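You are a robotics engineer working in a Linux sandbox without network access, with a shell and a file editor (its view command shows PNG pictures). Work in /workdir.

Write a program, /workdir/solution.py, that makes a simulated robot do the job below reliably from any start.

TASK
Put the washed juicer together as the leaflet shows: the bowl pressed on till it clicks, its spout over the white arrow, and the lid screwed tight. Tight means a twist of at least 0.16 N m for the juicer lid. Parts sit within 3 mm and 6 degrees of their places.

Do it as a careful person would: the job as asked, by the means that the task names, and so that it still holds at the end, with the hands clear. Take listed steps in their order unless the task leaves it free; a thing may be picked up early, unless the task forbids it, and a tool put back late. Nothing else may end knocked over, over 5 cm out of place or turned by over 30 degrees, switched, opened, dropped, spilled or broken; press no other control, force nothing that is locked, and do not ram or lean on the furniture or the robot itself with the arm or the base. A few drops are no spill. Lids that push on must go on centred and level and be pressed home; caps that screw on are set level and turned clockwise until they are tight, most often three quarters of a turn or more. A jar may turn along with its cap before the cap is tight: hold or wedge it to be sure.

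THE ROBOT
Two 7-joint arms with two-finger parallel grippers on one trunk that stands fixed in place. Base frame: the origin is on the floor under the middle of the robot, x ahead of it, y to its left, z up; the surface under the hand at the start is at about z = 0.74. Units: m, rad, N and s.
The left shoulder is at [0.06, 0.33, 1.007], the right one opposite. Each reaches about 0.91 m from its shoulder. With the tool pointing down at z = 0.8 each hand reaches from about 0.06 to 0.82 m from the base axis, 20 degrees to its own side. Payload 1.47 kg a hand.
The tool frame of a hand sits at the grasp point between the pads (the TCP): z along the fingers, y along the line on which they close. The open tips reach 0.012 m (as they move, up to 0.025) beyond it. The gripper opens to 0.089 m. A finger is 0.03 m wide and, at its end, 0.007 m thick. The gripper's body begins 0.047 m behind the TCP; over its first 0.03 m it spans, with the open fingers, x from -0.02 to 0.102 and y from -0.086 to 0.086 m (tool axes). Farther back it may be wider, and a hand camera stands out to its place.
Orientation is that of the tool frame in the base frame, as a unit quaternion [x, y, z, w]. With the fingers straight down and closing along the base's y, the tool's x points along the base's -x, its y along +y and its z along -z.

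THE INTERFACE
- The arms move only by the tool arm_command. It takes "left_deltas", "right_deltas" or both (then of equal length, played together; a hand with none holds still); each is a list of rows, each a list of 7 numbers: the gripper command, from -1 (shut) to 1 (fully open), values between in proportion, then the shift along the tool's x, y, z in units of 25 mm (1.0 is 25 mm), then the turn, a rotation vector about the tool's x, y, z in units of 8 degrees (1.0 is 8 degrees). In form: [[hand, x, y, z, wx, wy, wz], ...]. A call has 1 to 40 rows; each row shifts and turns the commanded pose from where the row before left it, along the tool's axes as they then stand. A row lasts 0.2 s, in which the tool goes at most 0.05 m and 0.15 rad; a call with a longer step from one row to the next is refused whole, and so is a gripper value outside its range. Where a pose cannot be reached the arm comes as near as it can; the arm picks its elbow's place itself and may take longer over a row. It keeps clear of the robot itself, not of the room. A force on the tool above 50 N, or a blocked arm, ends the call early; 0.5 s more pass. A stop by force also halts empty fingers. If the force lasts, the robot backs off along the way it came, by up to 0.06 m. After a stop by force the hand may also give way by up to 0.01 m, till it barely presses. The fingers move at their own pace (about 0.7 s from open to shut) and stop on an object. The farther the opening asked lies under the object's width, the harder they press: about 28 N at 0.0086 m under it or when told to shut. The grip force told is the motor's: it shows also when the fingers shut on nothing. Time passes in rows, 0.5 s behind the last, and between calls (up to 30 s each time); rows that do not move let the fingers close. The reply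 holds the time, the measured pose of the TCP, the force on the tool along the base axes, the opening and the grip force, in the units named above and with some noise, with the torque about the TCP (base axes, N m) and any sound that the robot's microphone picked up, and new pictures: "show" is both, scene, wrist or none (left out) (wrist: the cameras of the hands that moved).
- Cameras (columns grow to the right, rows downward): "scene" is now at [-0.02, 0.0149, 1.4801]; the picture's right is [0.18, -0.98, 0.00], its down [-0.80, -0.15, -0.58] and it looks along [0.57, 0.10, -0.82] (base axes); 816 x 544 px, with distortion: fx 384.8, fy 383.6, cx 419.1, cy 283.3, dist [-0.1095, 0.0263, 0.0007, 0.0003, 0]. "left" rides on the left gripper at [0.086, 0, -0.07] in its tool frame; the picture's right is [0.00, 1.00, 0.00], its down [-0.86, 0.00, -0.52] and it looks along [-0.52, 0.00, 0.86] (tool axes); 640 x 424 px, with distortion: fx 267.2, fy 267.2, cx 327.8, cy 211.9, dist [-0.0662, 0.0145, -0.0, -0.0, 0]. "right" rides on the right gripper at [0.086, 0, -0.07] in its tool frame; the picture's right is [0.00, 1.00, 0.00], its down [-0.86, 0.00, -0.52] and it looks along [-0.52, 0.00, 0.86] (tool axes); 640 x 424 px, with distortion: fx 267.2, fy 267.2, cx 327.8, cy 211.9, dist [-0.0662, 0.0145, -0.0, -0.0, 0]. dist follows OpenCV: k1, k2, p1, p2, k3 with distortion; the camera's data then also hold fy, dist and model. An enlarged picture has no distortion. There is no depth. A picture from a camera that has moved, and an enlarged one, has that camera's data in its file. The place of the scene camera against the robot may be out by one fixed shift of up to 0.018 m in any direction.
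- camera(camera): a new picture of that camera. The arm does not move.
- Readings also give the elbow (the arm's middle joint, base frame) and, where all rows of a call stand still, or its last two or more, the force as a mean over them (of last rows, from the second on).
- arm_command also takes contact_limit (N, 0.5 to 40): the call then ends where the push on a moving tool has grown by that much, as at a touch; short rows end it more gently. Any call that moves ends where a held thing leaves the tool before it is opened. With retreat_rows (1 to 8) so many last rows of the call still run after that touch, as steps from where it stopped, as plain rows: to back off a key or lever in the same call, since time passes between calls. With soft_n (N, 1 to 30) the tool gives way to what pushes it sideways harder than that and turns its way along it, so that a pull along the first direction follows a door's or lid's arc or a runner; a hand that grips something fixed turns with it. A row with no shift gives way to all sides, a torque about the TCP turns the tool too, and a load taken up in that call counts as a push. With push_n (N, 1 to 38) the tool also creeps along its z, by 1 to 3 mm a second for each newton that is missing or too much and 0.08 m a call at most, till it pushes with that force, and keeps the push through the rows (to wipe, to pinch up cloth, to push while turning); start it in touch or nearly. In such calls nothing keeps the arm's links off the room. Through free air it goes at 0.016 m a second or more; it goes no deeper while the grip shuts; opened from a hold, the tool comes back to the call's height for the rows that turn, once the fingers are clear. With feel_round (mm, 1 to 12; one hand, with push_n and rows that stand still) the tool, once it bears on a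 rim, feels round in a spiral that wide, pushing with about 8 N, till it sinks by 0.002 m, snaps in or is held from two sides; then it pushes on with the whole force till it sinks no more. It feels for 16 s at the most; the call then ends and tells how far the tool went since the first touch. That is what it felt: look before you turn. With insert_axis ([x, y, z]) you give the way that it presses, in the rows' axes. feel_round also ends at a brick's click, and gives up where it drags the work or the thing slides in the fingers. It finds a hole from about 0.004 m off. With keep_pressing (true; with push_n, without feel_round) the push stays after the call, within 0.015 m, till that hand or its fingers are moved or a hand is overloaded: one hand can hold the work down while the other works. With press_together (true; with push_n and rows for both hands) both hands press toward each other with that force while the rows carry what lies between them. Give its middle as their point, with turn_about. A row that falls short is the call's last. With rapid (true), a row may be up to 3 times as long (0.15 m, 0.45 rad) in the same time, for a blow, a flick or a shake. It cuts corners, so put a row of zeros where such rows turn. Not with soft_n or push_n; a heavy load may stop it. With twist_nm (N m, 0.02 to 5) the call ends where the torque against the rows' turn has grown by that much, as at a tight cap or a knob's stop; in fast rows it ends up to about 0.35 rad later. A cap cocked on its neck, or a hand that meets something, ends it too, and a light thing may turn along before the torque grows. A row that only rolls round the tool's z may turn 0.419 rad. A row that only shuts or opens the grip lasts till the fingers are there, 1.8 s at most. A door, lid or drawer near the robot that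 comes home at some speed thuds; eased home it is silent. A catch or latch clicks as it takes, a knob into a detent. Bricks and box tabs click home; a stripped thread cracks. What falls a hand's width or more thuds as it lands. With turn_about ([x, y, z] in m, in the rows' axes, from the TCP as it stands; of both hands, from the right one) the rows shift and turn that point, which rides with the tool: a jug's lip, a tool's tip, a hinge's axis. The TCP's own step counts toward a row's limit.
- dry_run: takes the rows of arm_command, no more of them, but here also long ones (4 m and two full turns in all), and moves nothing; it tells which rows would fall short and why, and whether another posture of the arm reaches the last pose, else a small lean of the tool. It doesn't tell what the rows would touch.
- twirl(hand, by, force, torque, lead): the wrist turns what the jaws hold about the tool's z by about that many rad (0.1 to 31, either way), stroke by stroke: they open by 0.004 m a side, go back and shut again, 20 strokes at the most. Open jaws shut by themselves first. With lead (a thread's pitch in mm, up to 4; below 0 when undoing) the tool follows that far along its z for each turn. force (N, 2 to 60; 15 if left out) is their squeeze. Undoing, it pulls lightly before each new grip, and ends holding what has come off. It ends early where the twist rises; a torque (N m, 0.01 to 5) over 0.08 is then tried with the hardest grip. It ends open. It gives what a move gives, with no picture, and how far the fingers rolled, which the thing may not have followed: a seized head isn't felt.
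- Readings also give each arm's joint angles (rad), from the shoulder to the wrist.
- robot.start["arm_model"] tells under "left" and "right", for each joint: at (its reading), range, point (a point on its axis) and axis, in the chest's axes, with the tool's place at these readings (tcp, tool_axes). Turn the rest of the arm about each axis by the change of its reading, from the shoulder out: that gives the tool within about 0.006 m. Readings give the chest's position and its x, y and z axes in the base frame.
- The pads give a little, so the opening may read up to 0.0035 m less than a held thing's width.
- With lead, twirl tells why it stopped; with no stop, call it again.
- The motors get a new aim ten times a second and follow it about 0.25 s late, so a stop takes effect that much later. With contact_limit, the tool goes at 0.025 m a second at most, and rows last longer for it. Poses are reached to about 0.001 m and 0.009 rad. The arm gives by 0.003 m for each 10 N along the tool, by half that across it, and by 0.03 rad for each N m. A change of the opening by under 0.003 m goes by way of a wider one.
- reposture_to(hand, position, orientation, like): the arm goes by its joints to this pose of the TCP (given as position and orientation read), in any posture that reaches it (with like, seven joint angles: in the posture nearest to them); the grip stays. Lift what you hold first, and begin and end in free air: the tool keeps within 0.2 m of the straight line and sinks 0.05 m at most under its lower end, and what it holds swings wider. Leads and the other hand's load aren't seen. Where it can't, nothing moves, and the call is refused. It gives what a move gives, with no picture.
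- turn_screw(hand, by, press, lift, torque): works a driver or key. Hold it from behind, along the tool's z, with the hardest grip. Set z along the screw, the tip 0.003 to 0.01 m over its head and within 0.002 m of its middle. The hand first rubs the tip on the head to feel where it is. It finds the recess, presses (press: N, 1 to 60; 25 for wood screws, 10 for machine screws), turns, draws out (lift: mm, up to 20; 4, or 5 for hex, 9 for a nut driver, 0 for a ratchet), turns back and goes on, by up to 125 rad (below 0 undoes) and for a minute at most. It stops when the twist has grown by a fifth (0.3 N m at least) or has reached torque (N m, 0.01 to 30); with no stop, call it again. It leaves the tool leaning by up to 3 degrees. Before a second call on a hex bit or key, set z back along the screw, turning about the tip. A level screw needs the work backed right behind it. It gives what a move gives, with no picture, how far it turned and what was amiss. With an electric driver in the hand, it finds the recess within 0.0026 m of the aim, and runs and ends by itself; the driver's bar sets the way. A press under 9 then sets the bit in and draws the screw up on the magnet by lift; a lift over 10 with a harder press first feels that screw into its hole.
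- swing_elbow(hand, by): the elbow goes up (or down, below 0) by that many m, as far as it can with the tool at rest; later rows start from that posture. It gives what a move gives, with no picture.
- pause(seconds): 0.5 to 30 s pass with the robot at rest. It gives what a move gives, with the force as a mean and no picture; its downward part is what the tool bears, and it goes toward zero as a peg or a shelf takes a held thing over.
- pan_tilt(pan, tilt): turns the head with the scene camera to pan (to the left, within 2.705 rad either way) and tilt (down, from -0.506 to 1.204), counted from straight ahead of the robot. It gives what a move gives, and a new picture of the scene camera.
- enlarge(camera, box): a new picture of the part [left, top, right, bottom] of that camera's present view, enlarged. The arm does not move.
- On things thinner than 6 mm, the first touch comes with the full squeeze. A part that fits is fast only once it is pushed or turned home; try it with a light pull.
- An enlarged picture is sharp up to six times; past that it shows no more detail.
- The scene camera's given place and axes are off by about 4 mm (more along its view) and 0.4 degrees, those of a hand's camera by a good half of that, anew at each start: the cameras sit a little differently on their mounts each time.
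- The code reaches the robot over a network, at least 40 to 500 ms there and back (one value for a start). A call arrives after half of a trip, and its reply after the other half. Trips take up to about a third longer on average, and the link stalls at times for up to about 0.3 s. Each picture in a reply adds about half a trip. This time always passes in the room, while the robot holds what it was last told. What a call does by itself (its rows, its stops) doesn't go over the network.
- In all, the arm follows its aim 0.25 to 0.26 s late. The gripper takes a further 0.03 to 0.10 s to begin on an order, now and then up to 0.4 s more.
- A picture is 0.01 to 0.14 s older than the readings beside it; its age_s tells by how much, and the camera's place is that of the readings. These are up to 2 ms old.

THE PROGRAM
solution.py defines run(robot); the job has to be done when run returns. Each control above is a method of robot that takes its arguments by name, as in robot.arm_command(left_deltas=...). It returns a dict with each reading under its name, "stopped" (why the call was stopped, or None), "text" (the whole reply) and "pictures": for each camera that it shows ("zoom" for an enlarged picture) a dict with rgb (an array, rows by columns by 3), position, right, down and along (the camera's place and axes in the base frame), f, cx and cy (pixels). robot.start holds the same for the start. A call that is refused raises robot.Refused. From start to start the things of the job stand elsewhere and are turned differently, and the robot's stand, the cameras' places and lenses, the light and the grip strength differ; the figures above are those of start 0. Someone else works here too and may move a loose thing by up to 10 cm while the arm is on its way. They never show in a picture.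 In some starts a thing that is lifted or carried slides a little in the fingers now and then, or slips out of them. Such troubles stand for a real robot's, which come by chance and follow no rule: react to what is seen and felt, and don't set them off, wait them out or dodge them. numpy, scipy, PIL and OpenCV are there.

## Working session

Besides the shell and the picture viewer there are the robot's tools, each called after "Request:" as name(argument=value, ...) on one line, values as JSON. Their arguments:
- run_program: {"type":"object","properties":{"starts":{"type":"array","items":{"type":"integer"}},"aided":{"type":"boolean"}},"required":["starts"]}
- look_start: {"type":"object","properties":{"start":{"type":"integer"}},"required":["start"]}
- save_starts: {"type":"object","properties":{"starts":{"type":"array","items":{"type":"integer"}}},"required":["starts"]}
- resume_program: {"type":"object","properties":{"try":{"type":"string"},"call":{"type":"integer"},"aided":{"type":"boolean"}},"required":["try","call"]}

Start 0 reads:
time: 0.0
left_position: [0.4342, 0.1596, 1.0459]
left_orientation: [0.0, 1.0, 0.0, 0.0]
left_force: [0.1, 0.4, 0.1]
left_wrist_torque: [0.02, 0.03, 0.03]
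left_grip_width: 0.0886
left_gripper_force: 0.1
left_joint angles: [1.442, -0.38, -0.859, 2.046, -0.291, 1.361, -2.459]
left_elbow: [0.0894, 0.4119, 1.2941]
right_position: [0.3574, -0.1606, 1.1417]
right_orientation: [0.0, 1.0, 0.0, 0.0]
right_force: [0.3, -0.3, 0.7]
right_wrist_torque: [-0.01, 0.0, 0.0]
right_grip_width: 0.0885
right_gripper_force: 0.0
right_joint angles: [1.126, -0.482, -0.428, 1.944, -0.194, 1.641, -2.414]
right_elbow: [0.0359, -0.423, 1.2887]
chest position: [-0.0, 0.0, 1.007]
chest axes: [[1.0, 0.0, 0.0], [0.0, 1.0, 0.0], [0.0, 0.0, 1.0]]
head pan, tilt: [0.18, 0.958]
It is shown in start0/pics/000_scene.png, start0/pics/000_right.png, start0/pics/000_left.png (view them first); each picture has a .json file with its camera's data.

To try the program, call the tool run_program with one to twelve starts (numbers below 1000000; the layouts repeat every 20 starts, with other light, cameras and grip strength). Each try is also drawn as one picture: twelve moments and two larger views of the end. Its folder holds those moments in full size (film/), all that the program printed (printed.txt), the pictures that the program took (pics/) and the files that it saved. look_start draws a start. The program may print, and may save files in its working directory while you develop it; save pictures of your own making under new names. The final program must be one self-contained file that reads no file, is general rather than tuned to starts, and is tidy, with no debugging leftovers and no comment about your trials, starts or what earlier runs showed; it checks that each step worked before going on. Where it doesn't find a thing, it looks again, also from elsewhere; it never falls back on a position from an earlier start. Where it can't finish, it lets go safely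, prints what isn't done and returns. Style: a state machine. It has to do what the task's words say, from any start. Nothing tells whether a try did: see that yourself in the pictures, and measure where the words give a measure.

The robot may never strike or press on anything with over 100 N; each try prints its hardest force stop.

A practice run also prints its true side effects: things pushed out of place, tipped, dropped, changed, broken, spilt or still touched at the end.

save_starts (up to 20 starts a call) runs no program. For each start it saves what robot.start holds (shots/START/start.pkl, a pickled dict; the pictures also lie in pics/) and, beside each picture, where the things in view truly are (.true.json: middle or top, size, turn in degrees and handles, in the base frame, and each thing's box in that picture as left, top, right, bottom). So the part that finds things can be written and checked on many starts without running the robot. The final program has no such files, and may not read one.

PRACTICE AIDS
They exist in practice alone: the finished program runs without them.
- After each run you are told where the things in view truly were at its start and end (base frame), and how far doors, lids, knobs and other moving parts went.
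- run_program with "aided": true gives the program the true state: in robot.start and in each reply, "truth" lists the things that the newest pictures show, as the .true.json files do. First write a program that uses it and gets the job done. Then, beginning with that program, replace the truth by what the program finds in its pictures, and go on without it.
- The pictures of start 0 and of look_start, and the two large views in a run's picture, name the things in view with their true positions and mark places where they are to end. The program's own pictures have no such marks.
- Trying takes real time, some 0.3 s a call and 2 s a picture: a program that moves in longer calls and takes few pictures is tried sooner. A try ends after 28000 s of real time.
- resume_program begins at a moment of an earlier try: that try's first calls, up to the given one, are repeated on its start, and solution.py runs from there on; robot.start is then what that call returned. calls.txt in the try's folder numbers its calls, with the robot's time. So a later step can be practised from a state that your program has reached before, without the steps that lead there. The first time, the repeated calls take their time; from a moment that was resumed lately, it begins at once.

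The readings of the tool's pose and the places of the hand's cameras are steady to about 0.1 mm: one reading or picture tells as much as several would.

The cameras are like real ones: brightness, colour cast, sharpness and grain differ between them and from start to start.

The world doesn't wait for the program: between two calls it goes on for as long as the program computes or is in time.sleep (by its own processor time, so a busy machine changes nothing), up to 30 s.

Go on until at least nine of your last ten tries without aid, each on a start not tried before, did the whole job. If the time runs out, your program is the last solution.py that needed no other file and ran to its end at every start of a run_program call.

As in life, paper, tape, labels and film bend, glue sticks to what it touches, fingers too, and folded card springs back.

```bash
cd /workdir; ls -laR . | head -50; cat start0/pics/*.json; nproc; free -g; python3 -c "import cv2, scipy, numpy; print(cv2.__version__, scipy.__version__, numpy.__version__)"
```

```text
.:
total 16
drwxr-xr-x  4 agent agent 4096 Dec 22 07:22 .
drwxr-xr-x 22 root  root  4096 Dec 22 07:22 ..
drwxr-xr-x  2 agent agent 4096 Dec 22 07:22 pics
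drwxr-xr-x  3 agent agent 4096 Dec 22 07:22 start0

./pics:
total 8
drwxr-xr-x 2 agent agent 4096 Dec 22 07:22 .
drwxr-xr-x 4 agent agent 4096 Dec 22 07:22 ..

./start0:
total 12
drwxr-xr-x 3 agent agent 4096 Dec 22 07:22 .
drwxr-xr-x 4 agent agent 4096 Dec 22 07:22 ..
drwxr-xr-x 2 agent agent 4096 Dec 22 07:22 pics

./start0/pics:
total 1244
drwxr-xr-x 2 agent agent   4096 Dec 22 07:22 .
drwxr-xr-x 3 agent agent   4096 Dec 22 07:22 ..
-rw-r--r-- 1 agent agent    269 Jan  1  1970 000_left.json
-rw-r--r-- 1 agent agent 352016 Jan  1  1970 000_left.png
-rw-r--r-- 1 agent agent    270 Jan  1  1970 000_right.json
-rw-r--r-- 1 agent agent 342080 Jan  1  1970 000_right.png
-rw-r--r-- 1 agent agent    275 Jan  1  1970 000_scene.json
-rw-r--r-- 1 agent agent 554430 Jan  1  1970 000_scene.png
{"position": [0.3498, 0.1599, 1.1154], "right": [-0.001, 1.0, -0.001], "down": [0.8559, 0.0014, 0.5171], "along": [0.5171, -0.0004, -0.8559], "f": 267.2, "cx": 327.8, "cy": 211.9, "fy": 267.2, "dist": [-0.0662, 0.0145, -0.0, -0.0, 0], "model": "radial", "age_s": 0.051}{"position": [0.2708, -0.161, 1.2111], "right": [-0.0007, 1.0, -0.001], "down": [0.8558, 0.0011, 0.5174], "along": [0.5174, -0.0005, -0.8558], "f": 267.2, "cx": 327.8, "cy": 211.9, "fy": 267.2, "dist": [-0.0662, 0.0145, -0.0, -0.0, 0], "model": "radial", "age_s": 0.053}{"position": [-0.02, 0.0149, 1.4801], "right": [0.1788, -0.9839, 0.0], "down": [-0.8045, -0.1462, -0.5756], "along": [0.5664, 0.1029, -0.8177], "f": 384.8, "cx": 419.1, "cy": 283.3, "fy": 383.6, "dist": [-0.1095, 0.0263, 0.0007, 0.0003, 0], "model": "radial", "age_s": 0.043}2
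               total        used        free      shared  buff/cache   available
Mem:               3           0           3           0           0           3
Swap:              0           0           0
4.12.0 1.16.1 2.3.5
```

View /workdir/start0/pics/000_scene.png

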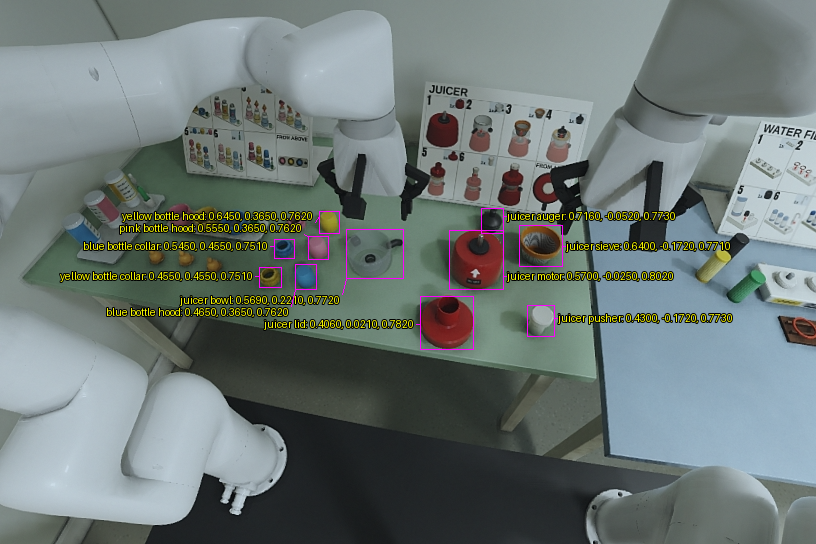

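View /workdir/start0/pics/000_right.png

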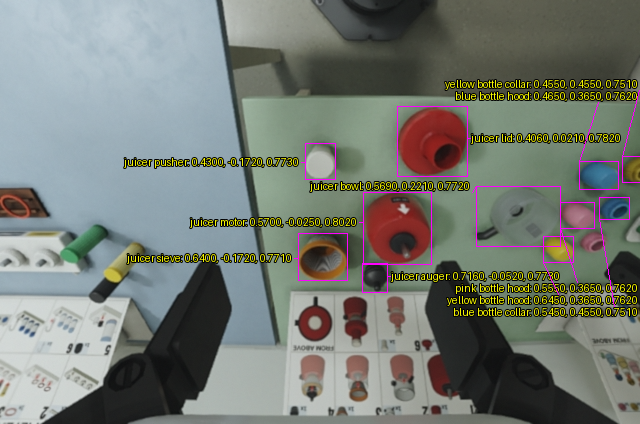

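View /workdir/start0/pics/000_left.png

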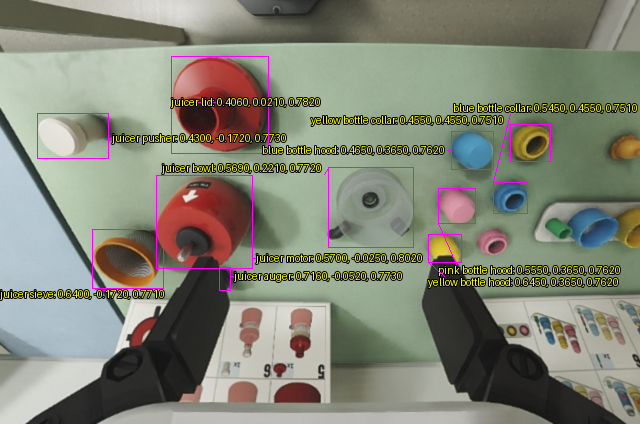

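Request:
save_starts(starts=[0,1,2,3,4,5,6,7,8,9,10,11,12,13,14,15,16,17,18,19])

```text
shots/0: start.pkl, pics/000_scene.true.json, pics/000_right.true.json, pics/000_left.true.json
shots/1: start.pkl, pics/000_scene.true.json, pics/000_right.true.json, pics/000_left.true.json
shots/2: start.pkl, pics/000_scene.true.json, pics/000_right.true.json, pics/000_left.true.json
shots/3: start.pkl, pics/000_scene.true.json, pics/000_right.true.json, pics/000_left.true.json
shots/4: start.pkl, pics/000_scene.true.json, pics/000_right.true.json, pics/000_left.true.json
shots/5: start.pkl, pics/000_scene.true.json, pics/000_right.true.json, pics/000_left.true.json
shots/6: start.pkl, pics/000_scene.true.json, pics/000_right.true.json, pics/000_left.true.json
shots/7: start.pkl, pics/000_scene.true.json, pics/000_right.true.json, pics/000_left.true.json
shots/8: start.pkl, pics/000_scene.true.json, pics/000_right.true.json, pics/000_left.true.json
shots/9: start.pkl, pics/000_scene.true.json, pics/000_right.true.json, pics/000_left.true.json
shots/10: start.pkl, pics/000_scene.true.json, pics/000_right.true.json, pics/000_left.true.json
shots/11: start.pkl, pics/000_scene.true.json, pics/000_right.true.json, pics/000_left.true.json
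shots/12: start.pkl, pics/000_scene.true.json, pics/000_right.true.json, pics/000_left.true.json
shots/13: start.pkl, pics/000_scene.true.json, pics/000_right.true.json, pics/000_left.true.json
shots/14: start.pkl, pics/000_scene.true.json, pics/000_right.true.json, pics/000_left.true.json
shots/15: start.pkl, pics/000_scene.true.json, pics/000_right.true.json, pics/000_left.true.json
shots/16: start.pkl, pics/000_scene.true.json, pics/000_right.true.json, pics/000_left.true.json
shots/17: start.pkl, pics/000_scene.true.json, pics/000_right.true.json, pics/000_left.true.json
shots/18: start.pkl, pics/000_scene.true.json, pics/000_right.true.json, pics/000_left.true.json
shots/19: start.pkl, pics/000_scene.true.json, pics/000_right.true.json, pics/000_left.true.json
```

```bash
cd /workdir; ls -R shots | head -30; cat shots/0/pics/000_scene.true.json; python3 -c "
import pickle
s=pickle.load(open('shots/0/start.pkl','rb'))
for k,v in s.items():
    if k=='pictures':
        for c,p in v.items(): print(c,{a:(b.shape if hasattr(b,'shape') else b) for a,b in p.items()})
    else: print(k,':',v)
"
```

```text
shots:
0
1
10
11
12
13
14
15
16
17
18
19
2
3
4
5
6
7
8
9

shots/0:
pics
start.pkl

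shots/0/pics:
000_left.json
000_left.png
000_left.true.json
{"time_s": 0.0, "things": [{"name": "juicer sieve", "centre": [0.64, -0.172, 0.771], "size": [0.098, 0.096, 0.063], "yaw": 91.0, "tilt": 0, "foot_top_z": [0.74, 0.803], "box": [519, 225, 562, 266]}, {"name": "juicer auger", "centre": [0.716, -0.052, 0.773], "size": [0.058, 0.058, 0.066], "yaw": -37.0, "tilt": 0, "foot_top_z": [0.74, 0.806], "box": [481, 208, 503, 233]}, {"name": "juicer pusher", "centre": [0.43, -0.172, 0.773], "size": [0.048, 0.048, 0.066], "yaw": 73.0, "tilt": 0, "foot_top_z": [0.74, 0.806], "box": [527, 305, 554, 336]}, {"name": "juicer bowl", "centre": [0.569, 0.221, 0.772], "size": [0.128, 0.149, 0.064], "yaw": 49.0, "tilt": 0, "foot_top_z": [0.74, 0.804], "box": [346, 229, 403, 278]}, {"name": "juicer lid", "centre": [0.406, 0.021, 0.782], "size": [0.116, 0.116, 0.085], "yaw": 59.0, "tilt": 0, "foot_top_z": [0.74, 0.825], "box": [420, 296, 473, 349]}, {"name": "blue bottle hood", "centre": [0.465, 0.365, 0.762], "size": [0.045, 0.045, 0.044], "yaw": 90.0, "tilt": 0, "foot_top_z": [0.74, 0.784], "box": [295, 264, 316, 289]}, {"name": "juicer motor", "centre": [0.57, -0.025, 0.802], "size": [0.126, 0.126, 0.125], "yaw": -90.0, "tilt": 0, "foot_top_z": [0.74, 0.865], "box": [449, 230, 503, 289]}, {"name": "pink bottle hood", "centre": [0.555, 0.365, 0.762], "size": [0.045, 0.045, 0.044], "yaw": 90.0, "tilt": 0, "foot_top_z": [0.74, 0.784], "box": [308, 236, 328, 259]}, {"name": "yellow bottle hood", "centre": [0.645, 0.365, 0.762], "size": [0.045, 0.045, 0.044], "yaw": 90.0, "tilt": 0, "foot_top_z": [0.74, 0.784], "box": [319, 211, 339, 233]}, {"name": "yellow bottle collar", "centre": [0.455, 0.455, 0.751], "size": [0.048, 0.048, 0.022], "yaw": 90.0, "tilt": 0, "foot_top_z": [0.74, 0.761], "box":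 [259, 267, 281, 287]}, {"name": "blue bottle collar", "centre": [0.545, 0.455, 0.751], "size": [0.048, 0.048, 0.022], "yaw": 90.0, "tilt": 0, "foot_top_z": [0.74, 0.761], "box": [274, 239, 294, 258]}]}stopped : None
text : time: 0.0
left_position: [0.4342, 0.1596, 1.0459]
left_orientation: [0.0, 1.0, 0.0, 0.0]
left_force: [0.1, 0.4, 0.1]
left_wrist_torque: [0.02, 0.03, 0.03]
left_grip_width: 0.0886
left_gripper_force: 0.1
left_joint angles: [1.442, -0.38, -0.859, 2.046, -0.291, 1.361, -2.459]
left_elbow: [0.0894, 0.4119, 1.2941]
right_position: [0.3574, -0.1606, 1.1417]
right_orientation: [0.0, 1.0, 0.0, 0.0]
right_force: [0.3, -0.3, 0.7]
right_wrist_torque: [-0.01, 0.0, 0.0]
right_grip_width: 0.0885
right_gripper_force: 0.0
right_joint angles: [1.126, -0.482, -0.428, 1.944, -0.194, 1.641, -2.414]
right_elbow: [0.0359, -0.423, 1.2887]
chest position: [-0.0, 0.0, 1.007]
chest axes: [[1.0, 0.0, 0.0], [0.0, 1.0, 0.0], [0.0, 0.0, 1.0]]
head pan, tilt: [0.18, 0.958]
time : 0.0
left_position : [0.4342, 0.1596, 1.0459]
left_orientation : [0.0, 1.0, 0.0, 0.0]
left_force : [0.1, 0.4, 0.1]
left_wrist_torque : [0.02, 0.03, 0.03]
left_grip_width : 0.0886
left_gripper_force : 0.1
left_joint angles : [1.442, -0.38, -0.859, 2.046, -0.291, 1.361, -2.459]
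left_elbow : [0.0894, 0.4119, 1.2941]
right_position : [0.3574, -0.1606, 1.1417]
right_orientation : [0.0, 1.0, 0.0, 0.0]
right_force : [0.3, -0.3, 0.7]
right_wrist_torque : [-0.01, 0.0, 0.0]
right_grip_width : 0.0885
right_gripper_force : 0.0
right_joint angles : [1.126, -0.482, -0.428, 1.944, -0.194, 1.641, -2.414]
right_elbow : [0.0359, -0.423, 1.2887]
chest position : [-0.0, 0.0, 1.007]
chest axes : [[1.0, 0.0, 0.0], [0.0, 1.0, 0.0], [0.0, 0.0, 1.0]]
head pan, tilt : [0.18, 0.958]
scene {'position': (3,), 'right': (3,), 'down': (3,), 'along': (3,), 'f': 384.8, 'cx': 419.1, 'cy': 283.3, 'fy': 383.6, 'dist': (5,), 'model': 'radial', 'age_s': 0.043, 'rgb': (544, 816, 3)}
right {'position': (3,), 'right': (3,), 'down': (3,), 'along': (3,), 'f': 267.2, 'cx': 327.8, 'cy': 211.9, 'fy': 267.2, 'dist': (5,), 'model': 'radial', 'age_s': 0.053, 'rgb': (424, 640, 3)}
left {'position': (3,), 'right': (3,), 'down': (3,), 'along': (3,), 'f': 267.2, 'cx': 327.8, 'cy': 211.9, 'fy': 267.2, 'dist': (5,), 'model': 'radial', 'age_s': 0.051, 'rgb': (424, 640, 3)}
arm_model : {'left': {'at': [1.44217, -0.38013, -0.85888, 2.04518, -0.29112, 1.36083, -2.45899], 'range': [[-3.05433, 3.05433], [-2.02458, 2.05949], [-3.05433, 3.05433], [-0.05236, 3.15905], [-3.05433, 3.05433], [-1.65806, 3.10669], [-3.05433, 3.05433]], 'point': [[0.06, 0.33, 0.0], [0.06, 0.33, 0.0], [0.0461, 0.4378, 0.2721], [0.0896, 0.4113, 0.2848], [0.3755, 0.2075, 0.286], [0.3755, 0.2075, 0.286], [0.4345, 0.1596, 0.1889]], 'axis': [[0.0, 0.0, -1.0], [0.9917, 0.1282, 0.0], [0.0476, -0.3679, -0.9286], [0.5578, 0.781, -0.2809], [-0.7589, 0.6169, 0.2086], [0.6308, 0.7759, -0.0001], [0.0002, -0.0001, 1.0]], 'slides': [False, False, False, False, False, False, False], 'tcp': [0.4344, 0.1596, 0.0391], 'tool_axes': [[-1.0, 0.0, 0.0002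], [-0.0001, 1.0, 0.0001], [-0.0002, 0.0001, -1.0]]}, 'right': {'at': [1.12609, -0.48206, -0.42778, 1.94377, -0.19426, 1.64078, -2.41309], 'range': [[-3.05433, 3.05433], [-2.02458, 2.05949], [-3.05433, 3.05433], [-0.05236, 3.15905], [-3.05433, 3.05433], [-1.65806, 3.10669], [-3.05433, 3.05433]], 'point': [[0.06, -0.33, 0.0], [0.06, -0.33, 0.0], [0.0016, -0.4526, 0.2596], [0.0394, -0.4238, 0.2818], [0.3004, -0.2111, 0.3816], [0.3004, -0.2111, 0.3816], [0.3571, -0.1605, 0.2846]], 'axis': [[0.0, 0.0, 1.0], [-0.9027, 0.4302, 0.0], [-0.1994, -0.4185, 0.8861], [-0.6632, 0.7233, 0.1923], [0.7445, 0.664, 0.0699], [-0.6656, 0.7463, -0.0003], [0.0002, -0.0002, -1.0]], 'slides': [False, False, False, False, False, False, False], 'tcp': [0.3572, -0.1605, 0.1348], 'tool_axes': [[-1.0, 0.0002, -0.0002], [0.0002, 1.0, -0.0002], [0.0002, -0.0002, -1.0]]}}
```

```bash
cd /workdir; python3 -c "
import json,glob
for s in range(20):
    T={}
    for c in ['scene','left','right']:
        for t in json.load(open(f'shots/{s}/pics/000_{c}.true.json'))['things']:
            T.setdefault(t['name'],t).setdefault('cams',[]).append(c[0])
    import pickle
    st=pickle.load(open(f'shots/{s}/start.pkl','rb'))
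    print(s, st['left_position'], st['right_position'], st['head pan, tilt'], st['chest position'])
    for n in sorted(T):
        if 'juicer' in n: t=T[n]; print('   ',n,t['centre'],t['size'],t['yaw'],t['tilt'],t['foot_top_z'],t['cams'], {k:v for k,v in t.items() if k not in ('name','centre','size','yaw','tilt','foot_top_z','cams','box')})
    print('    others', [n for n in T if 'juicer' not in n])
"
python3 -c "
import cv2,numpy as np
for k in range(4):
    ims=[cv2.imread(f'/workdir/shots/{s}/pics/000_scene.png') for s in range(k*6,min(20,k*6+6))]
    while len(ims)<6: ims.append(ims[0]*0)
    cv2.imwrite(f'/tmp/m{k}.png',np.vstack([np.hstack(ims[i:i+2]) for i in (0,2,4)]))
"
```

```text
0 [0.4342, 0.1596, 1.0459] [0.3574, -0.1606, 1.1417] [0.18, 0.958] [-0.0, 0.0, 1.007]
    juicer auger [0.716, -0.052, 0.773] [0.058, 0.058, 0.066] -37.0 0 [0.74, 0.806] ['s', 'l', 'r'] {}
    juicer bowl [0.569, 0.221, 0.772] [0.128, 0.149, 0.064] 49.0 0 [0.74, 0.804] ['s', 'l', 'r'] {}
    juicer lid [0.406, 0.021, 0.782] [0.116, 0.116, 0.085] 59.0 0 [0.74, 0.825] ['s', 'l', 'r'] {}
    juicer motor [0.57, -0.025, 0.802] [0.126, 0.126, 0.125] -90.0 0 [0.74, 0.865] ['s', 'l', 'r'] {}
    juicer pusher [0.43, -0.172, 0.773] [0.048, 0.048, 0.066] 73.0 0 [0.74, 0.806] ['s', 'l', 'r'] {}
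    juicer sieve [0.64, -0.172, 0.771] [0.098, 0.096, 0.063] 91.0 0 [0.74, 0.803] ['s', 'l', 'r'] {}
    others ['blue bottle hood', 'pink bottle hood', 'yellow bottle hood', 'yellow bottle collar', 'blue bottle collar']
1 [0.3983, 0.2354, 1.062] [0.3744, -0.1157, 1.1272] [0.099, 0.852] [-0.0001, -0.0, 1.0069]
    juicer auger [0.531, -0.04, 0.773] [0.058, 0.058, 0.066] 116.0 0 [0.74, 0.806] ['s', 'l', 'r'] {}
    juicer bowl [0.732, 0.301, 0.772] [0.128, 0.149, 0.064] -86.0 0 [0.74, 0.804] ['s', 'l', 'r'] {}
    juicer lid [0.551, 0.251, 0.782] [0.116, 0.116, 0.085] 72.0 0 [0.74, 0.825] ['s', 'l', 'r'] {}
    juicer motor [0.67, 0.075, 0.802] [0.126, 0.126, 0.125] -90.0 0 [0.74, 0.865] ['s', 'l', 'r'] {}
    juicer pusher [0.496, 0.078, 0.773] [0.048, 0.048, 0.066] -125.0 0 [0.74, 0.806] ['s', 'l', 'r'] {}
    juicer sieve [0.784, -0.091, 0.771] [0.098, 0.096, 0.063] 125.0 0 [0.74, 0.803] ['s', 'l', 'r'] {}
    others ['blue bottle hood']
2 [0.3751, 0.1125, 1.1532] [0.425, -0.1835, 1.0459] [0.056, 0.925] [0.0, 0.0001, 1.007]
    juicer auger [0.524, -0.239, 0.773] [0.058, 0.058, 0.066] 32.0 0 [0.74, 0.806] ['s', 'l', 'r'] {}
    juicer bowl [0.622, 0.225, 0.772] [0.128, 0.149, 0.064] 166.0 0 [0.74, 0.804] ['s', 'l', 'r'] {}
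    juicer lid [0.414, 0.059, 0.782] [0.116, 0.116, 0.085] 72.0 0 [0.74, 0.825] ['s', 'l', 'r'] {}
    juicer motor [0.57, -0.025, 0.802] [0.126, 0.126, 0.125] -90.0 0 [0.74, 0.865] ['s', 'l', 'r'] {}
    juicer pusher [0.436, -0.135, 0.773] [0.048, 0.048, 0.066] -161.0 0 [0.74, 0.806] ['s', 'l', 'r'] {}
    juicer sieve [0.695, -0.195, 0.771] [0.098, 0.096, 0.063] 19.0 0 [0.74, 0.803] ['s', 'l', 'r'] {}
    others []
3 [0.3861, 0.2547, 1.0538] [0.3829, -0.0818, 1.1089] [0.265, 0.925] [-0.0001, 0.0, 1.0071]
    juicer auger [0.593, -0.04, 0.773] [0.058, 0.058, 0.066] -14.0 0 [0.74, 0.806] ['s', 'l', 'r'] {}
    juicer bowl [0.63, 0.342, 0.772] [0.128, 0.149, 0.064] -74.0 0 [0.74, 0.804] ['s', 'l', 'r'] {}
    juicer lid [0.457, 0.343, 0.782] [0.116, 0.116, 0.085] 168.0 0 [0.74, 0.825] ['s', 'l', 'r'] {}
    juicer motor [0.57, 0.075, 0.802] [0.126, 0.126, 0.125] -90.0 0 [0.74, 0.865] ['s', 'l', 'r'] {}
    juicer pusher [0.482, -0.071, 0.773] [0.048, 0.048, 0.066] -97.0 0 [0.74, 0.806] ['s', 'l', 'r'] {}
    juicer sieve [0.411, 0.052, 0.771] [0.098, 0.096, 0.063] -40.0 0 [0.74, 0.803] ['s', 'l', 'r'] {}
    others ['blue bottle hood', 'pink bottle hood', 'yellow bottle collar', 'yellow bottle hood']
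4 [0.3615, 0.1503, 1.1359] [0.4153, -0.2045, 1.0615] [0.038, 0.909] [0.0, 0.0, 1.007]
    juicer auger [0.412, -0.044, 0.773] [0.058, 0.058, 0.066] -130.0 0 [0.74, 0.806] ['s', 'l', 'r'] {}
    juicer bowl [0.674, 0.175, 0.772] [0.128, 0.149, 0.064] -98.0 0 [0.74, 0.804] ['s', 'l', 'r'] {}
    juicer lid [0.479, 0.134, 0.782] [0.116, 0.116, 0.085] -116.0 0 [0.74, 0.825] ['s', 'l', 'r'] {}
    juicer motor [0.57, -0.025, 0.802] [0.126, 0.126, 0.125] -90.0 0 [0.74, 0.865] ['s', 'l', 'r'] {}
    juicer pusher [0.413, -0.133, 0.773] [0.048, 0.048, 0.066] 89.0 0 [0.74, 0.806] ['s', 'l', 'r'] {}
    juicer sieve [0.667, -0.181, 0.771] [0.098, 0.096, 0.063] 41.0 0 [0.74, 0.803] ['s', 'l', 'r'] {}
    others ['blue bottle hood']
5 [0.3768, 0.1067, 1.148] [0.3876, -0.2527, 1.1169] [-0.161, 0.885] [0.0001, -0.0002, 1.0072]
    juicer auger [0.776, -0.072, 0.773] [0.058, 0.058, 0.066] -39.0 0 [0.74, 0.806] ['s', 'l', 'r'] {}
    juicer bowl [0.688, 0.098, 0.772] [0.128, 0.149, 0.064] 174.0 0 [0.74, 0.804] ['s', 'l', 'r'] {}
    juicer lid [0.511, 0.055, 0.782] [0.116, 0.116, 0.085] 82.0 0 [0.74, 0.825] ['s', 'l', 'r'] {}
    juicer motor [0.62, -0.125, 0.802] [0.126, 0.126, 0.125] -90.0 0 [0.74, 0.865] ['s', 'l', 'r'] {}
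    juicer pusher [0.48, -0.142, 0.773] [0.048, 0.048, 0.066] -170.0 0 [0.74, 0.806] ['s', 'l', 'r'] {}
    juicer sieve [0.657, -0.291, 0.771] [0.098, 0.096, 0.063] -168.0 0 [0.74, 0.803] ['s', 'l', 'r'] {}
    others ['blue bottle hood']
6 [0.3867, 0.2543, 1.0843] [0.4412, -0.1395, 1.0666] [0.236, 0.904] [0.0, 0.0, 1.0072]
    juicer auger [0.479, -0.032, 0.773] [0.058, 0.058, 0.066] 4.0 0 [0.74, 0.806] ['s', 'l', 'r'] {}
    juicer bowl [0.709, 0.289, 0.772] [0.128, 0.149, 0.064] -70.0 0 [0.74, 0.804] ['s', 'l', 'r'] {}
    juicer lid [0.469, 0.28, 0.782] [0.116, 0.116, 0.085] 139.0 0 [0.74, 0.825] ['s', 'l', 'r'] {}
    juicer motor [0.62, 0.025, 0.802] [0.126, 0.126, 0.125] -90.0 0 [0.74, 0.865] ['s', 'l', 'r'] {}
    juicer pusher [0.439, 0.072, 0.773] [0.048, 0.048, 0.066] -86.0 0 [0.74, 0.806] ['s', 'l', 'r'] {}
    juicer sieve [0.692, -0.131, 0.771] [0.098, 0.096, 0.063] -23.0 0 [0.74, 0.803] ['s', 'l', 'r'] {}
    others ['blue bottle hood', 'pink bottle hood', 'yellow bottle collar']
7 [0.355, 0.1654, 1.1217] [0.371, -0.125, 1.1245] [0.038, 0.911] [-0.0, 0.0, 1.0069]
    juicer auger [0.406, 0.008, 0.773] [0.058, 0.058, 0.066] 43.0 0 [0.74, 0.806] ['s', 'l', 'r'] {}
    juicer bowl [0.658, 0.227, 0.772] [0.128, 0.149, 0.064] 81.0 0 [0.74, 0.804] ['s', 'l', 'r'] {}
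    juicer lid [0.449, 0.2, 0.782] [0.116, 0.116, 0.085] -61.0 0 [0.74, 0.825] ['s', 'l', 'r'] {}
    juicer motor [0.57, -0.025, 0.802] [0.126, 0.126, 0.125] -90.0 0 [0.74, 0.865] ['s', 'l', 'r'] {}
    juicer pusher [0.495, -0.214, 0.773] [0.048, 0.048, 0.066] 85.0 0 [0.74, 0.806] ['s', 'l', 'r'] {}
    juicer sieve [0.625, -0.177, 0.771] [0.098, 0.096, 0.063] 44.0 0 [0.74, 0.803] ['s', 'l', 'r'] {}
    others ['blue bottle hood']
8 [0.365, 0.1423, 1.1436] [0.3781, -0.1019, 1.1106] [0.068, 0.855] [0.0002, 0.0, 1.0072]
    juicer auger [0.486, 0.028, 0.773] [0.058, 0.058, 0.066] -110.0 0 [0.74, 0.806] ['s', 'l', 'r'] {}
    juicer bowl [0.698, 0.261, 0.772] [0.128, 0.149, 0.064] -30.0 0 [0.74, 0.804] ['s', 'l', 'r'] {}
    juicer lid [0.525, 0.229, 0.782] [0.116, 0.116, 0.085] 93.0 0 [0.74, 0.825] ['s', 'l', 'r'] {}
    juicer motor [0.62, 0.025, 0.802] [0.126, 0.126, 0.125] -90.0 0 [0.74, 0.865] ['s', 'l', 'r'] {}
    juicer pusher [0.513, -0.194, 0.773] [0.048, 0.048, 0.066] 114.0 0 [0.74, 0.806] ['s', 'l', 'r'] {}
    juicer sieve [0.724, -0.13, 0.771] [0.098, 0.096, 0.063] -138.0 0 [0.74, 0.803] ['s', 'l', 'r'] {}
    others []
9 [0.3736, 0.1177, 1.0984] [0.3034, -0.6482, 1.1333] [-0.154, 0.857] [-0.0, 0.0001, 1.0071]
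    juicer auger [0.471, -0.232, 0.773] [0.058, 0.058, 0.066] 14.0 0 [0.74, 0.806] ['s', 'l', 'r'] {}
    juicer bowl [0.673, 0.127, 0.772] [0.128, 0.149, 0.064] 75.0 0 [0.74, 0.804] ['s', 'l', 'r'] {}
    juicer lid [0.444, 0.061, 0.782] [0.116, 0.116, 0.085] -139.0 0 [0.74, 0.825] ['s', 'l', 'r'] {}
    juicer motor [0.62, -0.075, 0.802] [0.126, 0.126, 0.125] -90.0 0 [0.74, 0.865] ['s', 'l', 'r'] {}
    juicer pusher [0.6, -0.243, 0.773] [0.048, 0.048, 0.066] 114.0 0 [0.74, 0.806] ['s', 'l', 'r'] {}
    juicer sieve [0.706, -0.227, 0.771] [0.098, 0.096, 0.063] -85.0 0 [0.74, 0.803] ['s', 'l', 'r'] {}
    others ['blue bottle hood', 'pink bottle hood']
10 [0.3681, 0.1337, 1.1261] [0.4233, -0.1872, 1.0575] [-0.016, 0.901] [0.0, -0.0, 1.0072]
    juicer auger [0.532, -0.122, 0.773] [0.058, 0.058, 0.066] -97.0 0 [0.74, 0.806] ['s', 'l', 'r'] {}
    juicer bowl [0.655, 0.212, 0.772] [0.128, 0.149, 0.064] 11.0 0 [0.74, 0.804] ['s', 'l', 'r'] {}
    juicer lid [0.453, 0.048, 0.782] [0.116, 0.116, 0.085] 108.0 0 [0.74, 0.825] ['s', 'l', 'r'] {}
    juicer motor [0.62, 0.025, 0.802] [0.126, 0.126, 0.125] -90.0 0 [0.74, 0.865] ['s', 'l', 'r'] {}
    juicer pusher [0.547, -0.196, 0.773] [0.048, 0.048, 0.066] 83.0 0 [0.74, 0.806] ['s', 'l', 'r'] {}
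    juicer sieve [0.674, -0.123, 0.771] [0.098, 0.096, 0.063] 60.0 0 [0.74, 0.803] ['s', 'l', 'r'] {}
    others []
11 [0.365, 0.1421, 1.1022] [0.4024, -0.2286, 1.0537] [0.014, 0.859] [-0.0, 0.0001, 1.007]
    juicer auger [0.635, -0.236, 0.773] [0.058, 0.058, 0.066] -121.0 0 [0.74, 0.806] ['s', 'l', 'r'] {}
    juicer bowl [0.706, 0.184, 0.772] [0.128, 0.149, 0.064] 178.0 0 [0.74, 0.804] ['s', 'l', 'r'] {}
    juicer lid [0.516, 0.08, 0.782] [0.116, 0.116, 0.085] -93.0 0 [0.74, 0.825] ['s', 'l', 'r'] {}
    juicer motor [0.67, -0.075, 0.802] [0.126, 0.126, 0.125] -90.0 0 [0.74, 0.865] ['s', 'l', 'r'] {}
    juicer pusher [0.537, -0.085, 0.773] [0.048, 0.048, 0.066] 112.0 0 [0.74, 0.806] ['s', 'l', 'r'] {}
    juicer sieve [0.768, -0.221, 0.771] [0.098, 0.096, 0.063] -52.0 0 [0.74, 0.803] ['s', 'l', 'r'] {}
    others ['blue bottle hood']
12 [0.3687, 0.132, 1.1394] [0.3647, -0.1427, 1.1285] [-0.061, 0.894] [-0.0, 0.0001, 1.0069]
    juicer auger [0.512, -0.168, 0.773] [0.058, 0.058, 0.066] 129.0 0 [0.74, 0.806] ['s', 'l', 'r'] {}
    juicer bowl [0.722, 0.173, 0.772] [0.128, 0.149, 0.064] -93.0 0 [0.74, 0.804] ['s', 'l', 'r'] {}
    juicer lid [0.51, 0.182, 0.782] [0.116, 0.116, 0.085] 165.0 0 [0.74, 0.825] ['s', 'l', 'r'] {}
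    juicer motor [0.62, 0.025, 0.802] [0.126, 0.126, 0.125] -90.0 0 [0.74, 0.865] ['s', 'l', 'r'] {}
    juicer pusher [0.498, -0.052, 0.773] [0.048, 0.048, 0.066] 42.0 0 [0.74, 0.806] ['s', 'l', 'r'] {}
    juicer sieve [0.685, -0.149, 0.771] [0.098, 0.096, 0.063] -51.0 0 [0.74, 0.803] ['s', 'l', 'r'] {}
    others []
13 [0.4203, 0.1938, 1.0591] [0.3722, -0.1209, 1.0714] [0.234, 0.96] [0.0002, -0.0001, 1.0069]
    juicer auger [0.74, 0.086, 0.773] [0.058, 0.058, 0.066] 157.0 0 [0.74, 0.806] ['s', 'l', 'r'] {}
    juicer bowl [0.544, 0.252, 0.772] [0.128, 0.149, 0.064] 111.0 0 [0.74, 0.804] ['s', 'l', 'r'] {}
    juicer lid [0.436, -0.068, 0.782] [0.116, 0.116, 0.085] -35.0 0 [0.74, 0.825] ['s', 'l', 'r'] {}
    juicer motor [0.62, 0.025, 0.802] [0.126, 0.126, 0.125] -90.0 0 [0.74, 0.865] ['s', 'l', 'r'] {}
    juicer pusher [0.561, -0.143, 0.773] [0.048, 0.048, 0.066] -19.0 0 [0.74, 0.806] ['s', 'l', 'r'] {}
    juicer sieve [0.726, -0.136, 0.771] [0.098, 0.096, 0.063] -161.0 0 [0.74, 0.803] ['s', 'l', 'r'] {}
    others ['blue bottle hood', 'pink bottle hood', 'yellow bottle collar']
14 [0.3814, 0.0879, 1.0901] [0.3502, -0.1753, 1.1378] [0.087, 0.925] [0.0002, 0.0001, 1.0068]
    juicer auger [0.448, -0.184, 0.773] [0.058, 0.058, 0.066] -107.0 0 [0.74, 0.806] ['s', 'l', 'r'] {}
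    juicer bowl [0.661, 0.148, 0.772] [0.128, 0.149, 0.064] 7.0 0 [0.74, 0.804] ['s', 'l', 'r'] {}
    juicer lid [0.486, 0.128, 0.782] [0.116, 0.116, 0.085] -37.0 0 [0.74, 0.825] ['s', 'l', 'r'] {}
    juicer motor [0.57, -0.075, 0.802] [0.126, 0.126, 0.125] -90.0 0 [0.74, 0.865] ['s', 'l', 'r'] {}
    juicer pusher [0.703, -0.226, 0.773] [0.048, 0.048, 0.066] -114.0 0 [0.74, 0.806] ['s', 'l', 'r'] {}
    juicer sieve [0.7, -0.126, 0.771] [0.098, 0.096, 0.063] 95.0 0 [0.74, 0.803] ['s', 'l', 'r'] {}
    others ['blue bottle hood', 'pink bottle hood']
15 [0.3825, 0.2602, 1.0925] [0.3826, -0.0834, 1.0731] [0.229, 0.88] [0.0001, 0.0, 1.0068]
    juicer auger [0.745, 0.012, 0.773] [0.058, 0.058, 0.066] -56.0 0 [0.74, 0.806] ['s', 'l', 'r'] {}
    juicer bowl [0.64, 0.336, 0.772] [0.128, 0.149, 0.064] 174.0 0 [0.74, 0.804] ['s', 'l', 'r'] {}
    juicer lid [0.473, 0.218, 0.782] [0.116, 0.116, 0.085] -86.0 0 [0.74, 0.825] ['s', 'l', 'r'] {}
    juicer motor [0.62, 0.075, 0.802] [0.126, 0.126, 0.125] -90.0 0 [0.74, 0.865] ['s', 'l', 'r'] {}
    juicer pusher [0.493, -0.013, 0.773] [0.048, 0.048, 0.066] 2.0 0 [0.74, 0.806] ['s', 'l', 'r'] {}
    juicer sieve [0.628, -0.065, 0.771] [0.098, 0.096, 0.063] 17.0 0 [0.74, 0.803] ['s', 'l', 'r'] {}
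    others ['blue bottle hood', 'pink bottle hood']
16 [0.4251, 0.1824, 1.0614] [0.4444, -0.2173, 1.0695] [-0.047, 0.922] [-0.0001, -0.0002, 1.0069]
    juicer auger [0.726, -0.061, 0.773] [0.058, 0.058, 0.066] 122.0 0 [0.74, 0.806] ['s', 'l', 'r'] {}
    juicer bowl [0.648, 0.183, 0.772] [0.128, 0.149, 0.064] -151.0 0 [0.74, 0.804] ['s', 'l', 'r'] {}
    juicer lid [0.425, 0.114, 0.782] [0.116, 0.116, 0.085] -95.0 0 [0.74, 0.825] ['s', 'l', 'r'] {}
    juicer motor [0.57, -0.025, 0.802] [0.126, 0.126, 0.125] -90.0 0 [0.74, 0.865] ['s', 'l', 'r'] {}
    juicer pusher [0.418, -0.096, 0.773] [0.048, 0.048, 0.066] 23.0 0 [0.74, 0.806] ['s', 'l', 'r'] {}
    juicer sieve [0.683, -0.185, 0.771] [0.098, 0.096, 0.063] -147.0 0 [0.74, 0.803] ['s', 'l', 'r'] {}
    others ['blue bottle hood', 'pink bottle hood', 'yellow bottle hood', 'yellow bottle collar', 'blue bottle collar']
17 [0.3761, 0.1096, 1.1305] [0.346, -0.1833, 1.1106] [0.024, 0.867] [-0.0, -0.0003, 1.007]
    juicer auger [0.546, -0.207, 0.773] [0.058, 0.058, 0.066] 80.0 0 [0.74, 0.806] ['s', 'l', 'r'] {}
    juicer bowl [0.697, 0.147, 0.772] [0.128, 0.149, 0.064] -120.0 0 [0.74, 0.804] ['s', 'l', 'r'] {}
    juicer lid [0.499, 0.136, 0.782] [0.116, 0.116, 0.085] -99.0 0 [0.74, 0.825] ['s', 'l', 'r'] {}
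    juicer pusher [0.548, -0.028, 0.773] [0.048, 0.048, 0.066] 23.0 0 [0.74, 0.806] ['s', 'l', 'r'] {}
    juicer sieve [0.706, -0.281, 0.771] [0.098, 0.096, 0.063] 2.0 0 [0.74, 0.803] ['s', 'l', 'r'] {}
    others []
18 [0.4388, 0.1473, 1.052] [0.4531, -0.218, 1.0915] [0.026, 0.925] [0.0001, 0.0, 1.0069]
    juicer auger [0.539, -0.206, 0.773] [0.058, 0.058, 0.066] -146.0 0 [0.74, 0.806] ['s', 'l', 'r'] {}
    juicer bowl [0.539, 0.215, 0.772] [0.128, 0.149, 0.064] -47.0 0 [0.74, 0.804] ['s', 'l', 'r'] {}
    juicer lid [0.407, -0.009, 0.782] [0.116, 0.116, 0.085] -37.0 0 [0.74, 0.825] ['s', 'l', 'r'] {}
    juicer motor [0.57, -0.025, 0.802] [0.126, 0.126, 0.125] -90.0 0 [0.74, 0.865] ['s', 'l', 'r'] {}
    juicer pusher [0.443, -0.148, 0.773] [0.048, 0.048, 0.066] -138.0 0 [0.74, 0.806] ['s', 'l', 'r'] {}
    juicer sieve [0.696, -0.199, 0.771] [0.098, 0.096, 0.063] -97.0 0 [0.74, 0.803] ['s', 'l', 'r'] {}
    others ['blue bottle hood', 'pink bottle hood', 'yellow bottle hood', 'yellow bottle collar', 'blue bottle collar']
19 [0.3777, 0.1033, 1.1502] [0.4197, -0.2645, 1.1357] [0.009, 0.935] [0.0002, 0.0001, 1.007]
    juicer auger [0.448, -0.269, 0.773] [0.058, 0.058, 0.066] -134.0 0 [0.74, 0.806] ['s', 'l', 'r'] {}
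    juicer bowl [0.62, 0.109, 0.772] [0.128, 0.149, 0.064] 174.0 0 [0.74, 0.804] ['s', 'l', 'r'] {}
    juicer lid [0.429, 0.203, 0.782] [0.116, 0.116, 0.085] 18.0 0 [0.74, 0.825] ['s', 'l', 'r'] {}
    juicer motor [0.57, -0.075, 0.802] [0.126, 0.126, 0.125] -90.0 0 [0.74, 0.865] ['s', 'l', 'r'] {}
    juicer pusher [0.535, -0.283, 0.773] [0.048, 0.048, 0.066] 82.0 0 [0.74, 0.806] ['s', 'l', 'r'] {}
    juicer sieve [0.636, -0.216, 0.771] [0.098, 0.096, 0.063] -172.0 0 [0.74, 0.803] ['s', 'l', 'r'] {}
    others ['blue bottle hood']
```

View /tmp/m0.png

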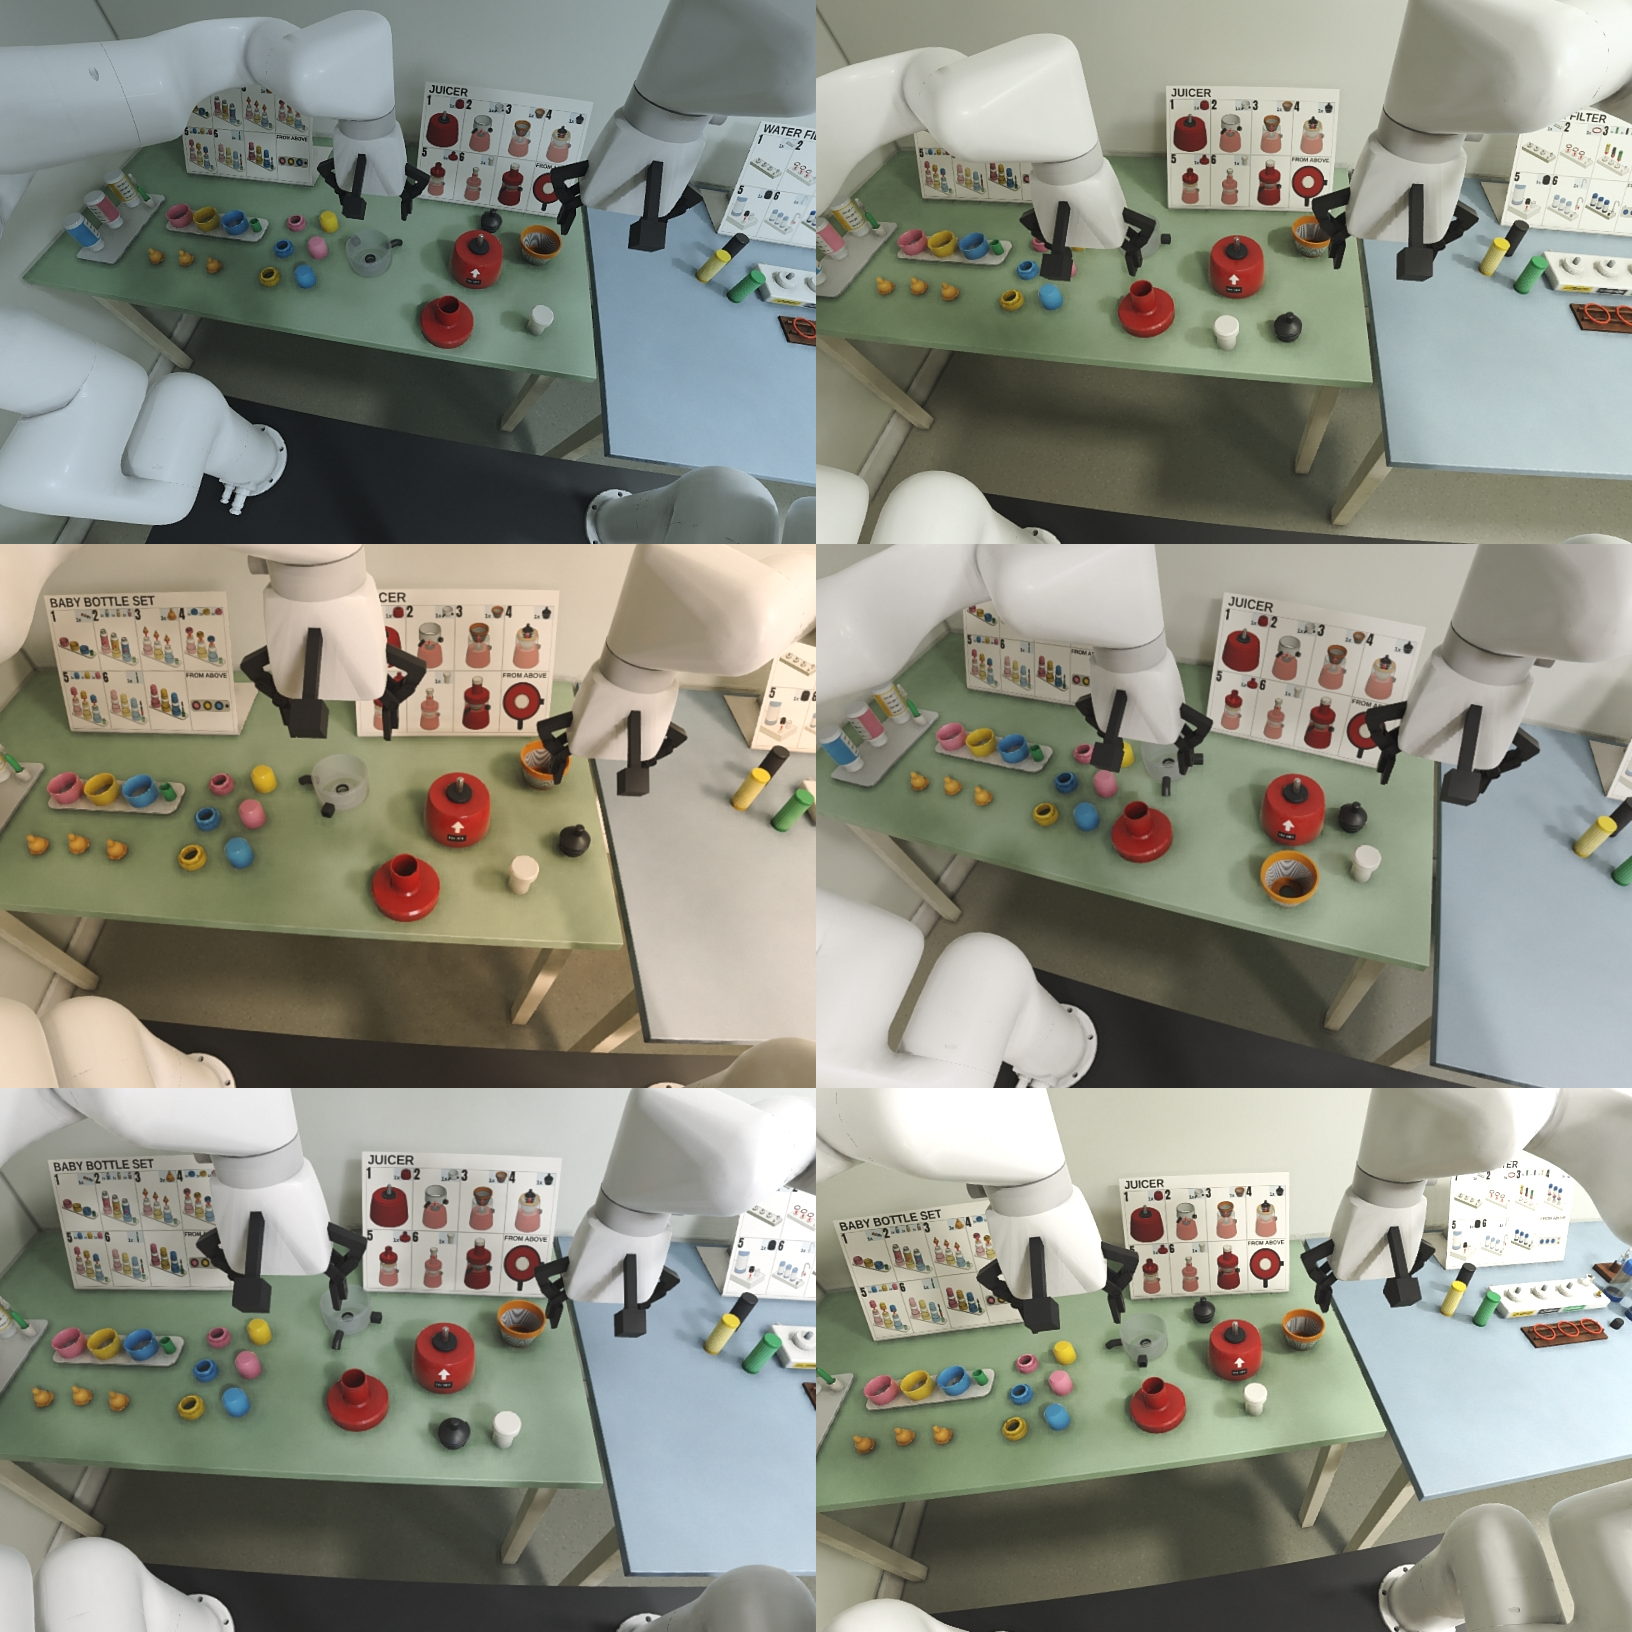

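```bash
cd /workdir; cat > solution.py <<'EOF'
import numpy as np, pickle
def run(robot):
    s=robot.start
    p=s['pictures']['scene']
    print(s.get('truth'))
    r=robot.enlarge(camera='scene', box=[355,55,565,205])
    print(r['text'])
    print({k:(v.shape if hasattr(v,'shape') else v) for k,v in r['pictures']['zoom'].items()})
    r=robot.enlarge(camera='scene', box=[360,75,460,142])
    r=robot.enlarge(camera='scene', box=[460,75,560,142])
    r=robot.enlarge(camera='scene', box=[360,135,460,205])
    r=robot.enlarge(camera='scene', box=[460,135,560,205])
    for b in [[400,225,490,315],[310,200,400,280],[315,270,400,350],[485,200,560,270],[425,310,535,375]]:
        r=robot.enlarge(camera='scene', box=b)
    print(r['text'])
EOF
```

```text
(no output)
```

Request:
run_program(starts=[4], aided=true)

```text
start 4: the program ran to its end; ended at 2 s after 10 calls; force stops 0; side effects: none; picture: runs/002_start4/film.png
truly, at the start (base frame, m): juicer sieve middle [0.667, -0.181, 0.771], turned 41.0 degrees; juicer auger middle [0.412, -0.044, 0.773], turned -130.0 degrees; juicer pusher middle [0.413, -0.133, 0.773], turned 89.0 degrees; juicer bowl middle [0.674, 0.175, 0.772], turned -98.0 degrees; juicer lid middle [0.479, 0.134, 0.782], turned -116.0 degrees; juicer motor middle [0.57, -0.025, 0.802], turned -90.0 degrees; blue bottle hood middle [0.465, 0.365, 0.762], turned 90.0 degrees
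truly, at the end (base frame, m): juicer sieve middle [0.667, -0.181, 0.771], turned 41.0 degrees; juicer auger middle [0.412, -0.044, 0.773], turned -130.0 degrees; juicer pusher middle [0.413, -0.133, 0.773], turned 89.0 degrees; juicer bowl middle [0.674, 0.175, 0.772], turned -98.0 degrees; juicer lid middle [0.479, 0.134, 0.782], turned -116.0 degrees; juicer motor middle [0.57, -0.025, 0.802], turned -90.0 degrees; blue bottle hood middle [0.465, 0.365, 0.762], turned 90.0 degrees
[{'name': 'juicer sieve', 'centre': [0.667, -0.181, 0.771], 'size': [0.098, 0.096, 0.063], 'yaw': 41.0, 'tilt': 0, 'foot_top_z': [0.74, 0.803]}, {'name': 'juicer auger', 'centre': [0.412, -0.044, 0.773], 'size': [0.058, 0.058, 0.066], 'yaw': -130.0, 'tilt': 0, 'foot_top_z': [0.74, 0.806]}, {'name': 'juicer pusher', 'centre': [0.413, -0.133, 0.773], 'size': [0.048, 0.048, 0.066], 'yaw': 89.0, 'tilt': 0, 'foot_top_z': [0.74, 0.806]}, {'name': 'juicer bowl', 'centre': [0.674, 0.175, 0.772], 'size': [0.128, 0.149, 0.064], 'yaw': -98.0, 'tilt': 0, 'foot_top_z': [0.74, 0.804]}, {'name': 'juicer lid', 'centre': [0.479, 0.134, 0.782], 'size': [0.116, 0.116, 0.085], 'yaw': -116.0, 'tilt': 0, 'foot_top_z': [0.74, 0.825]}, {'name': 'juicer motor', 'centre': [0.57, -0.025, 0.802], 'size': [0.126, 0.126, 0.125], 'yaw': -90.0, 'tilt': 0, 'foot_top_z': [0.74, 0.865]}, {'name': 'blue bottle hood', 'centre': [0.465, 0.365, 0.762], 'size': [0.045, 0.045, 0.044], 'yaw': 90.0, 'tilt': 0, 'foot_top_z': [0.74, 0.784]}]
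3.41 times; it has an f, cx and cy of its own
{'position': (3,), 'right': (3,), 'down': (3,), 'along': (3,), 'f': 1623.2, 'cx': 262.4, 'cy': 811.1, 'age_s': 0.017, 'rgb': (542, 816, 3)}
7.34 times; it has an f, cx and cy of its own
```

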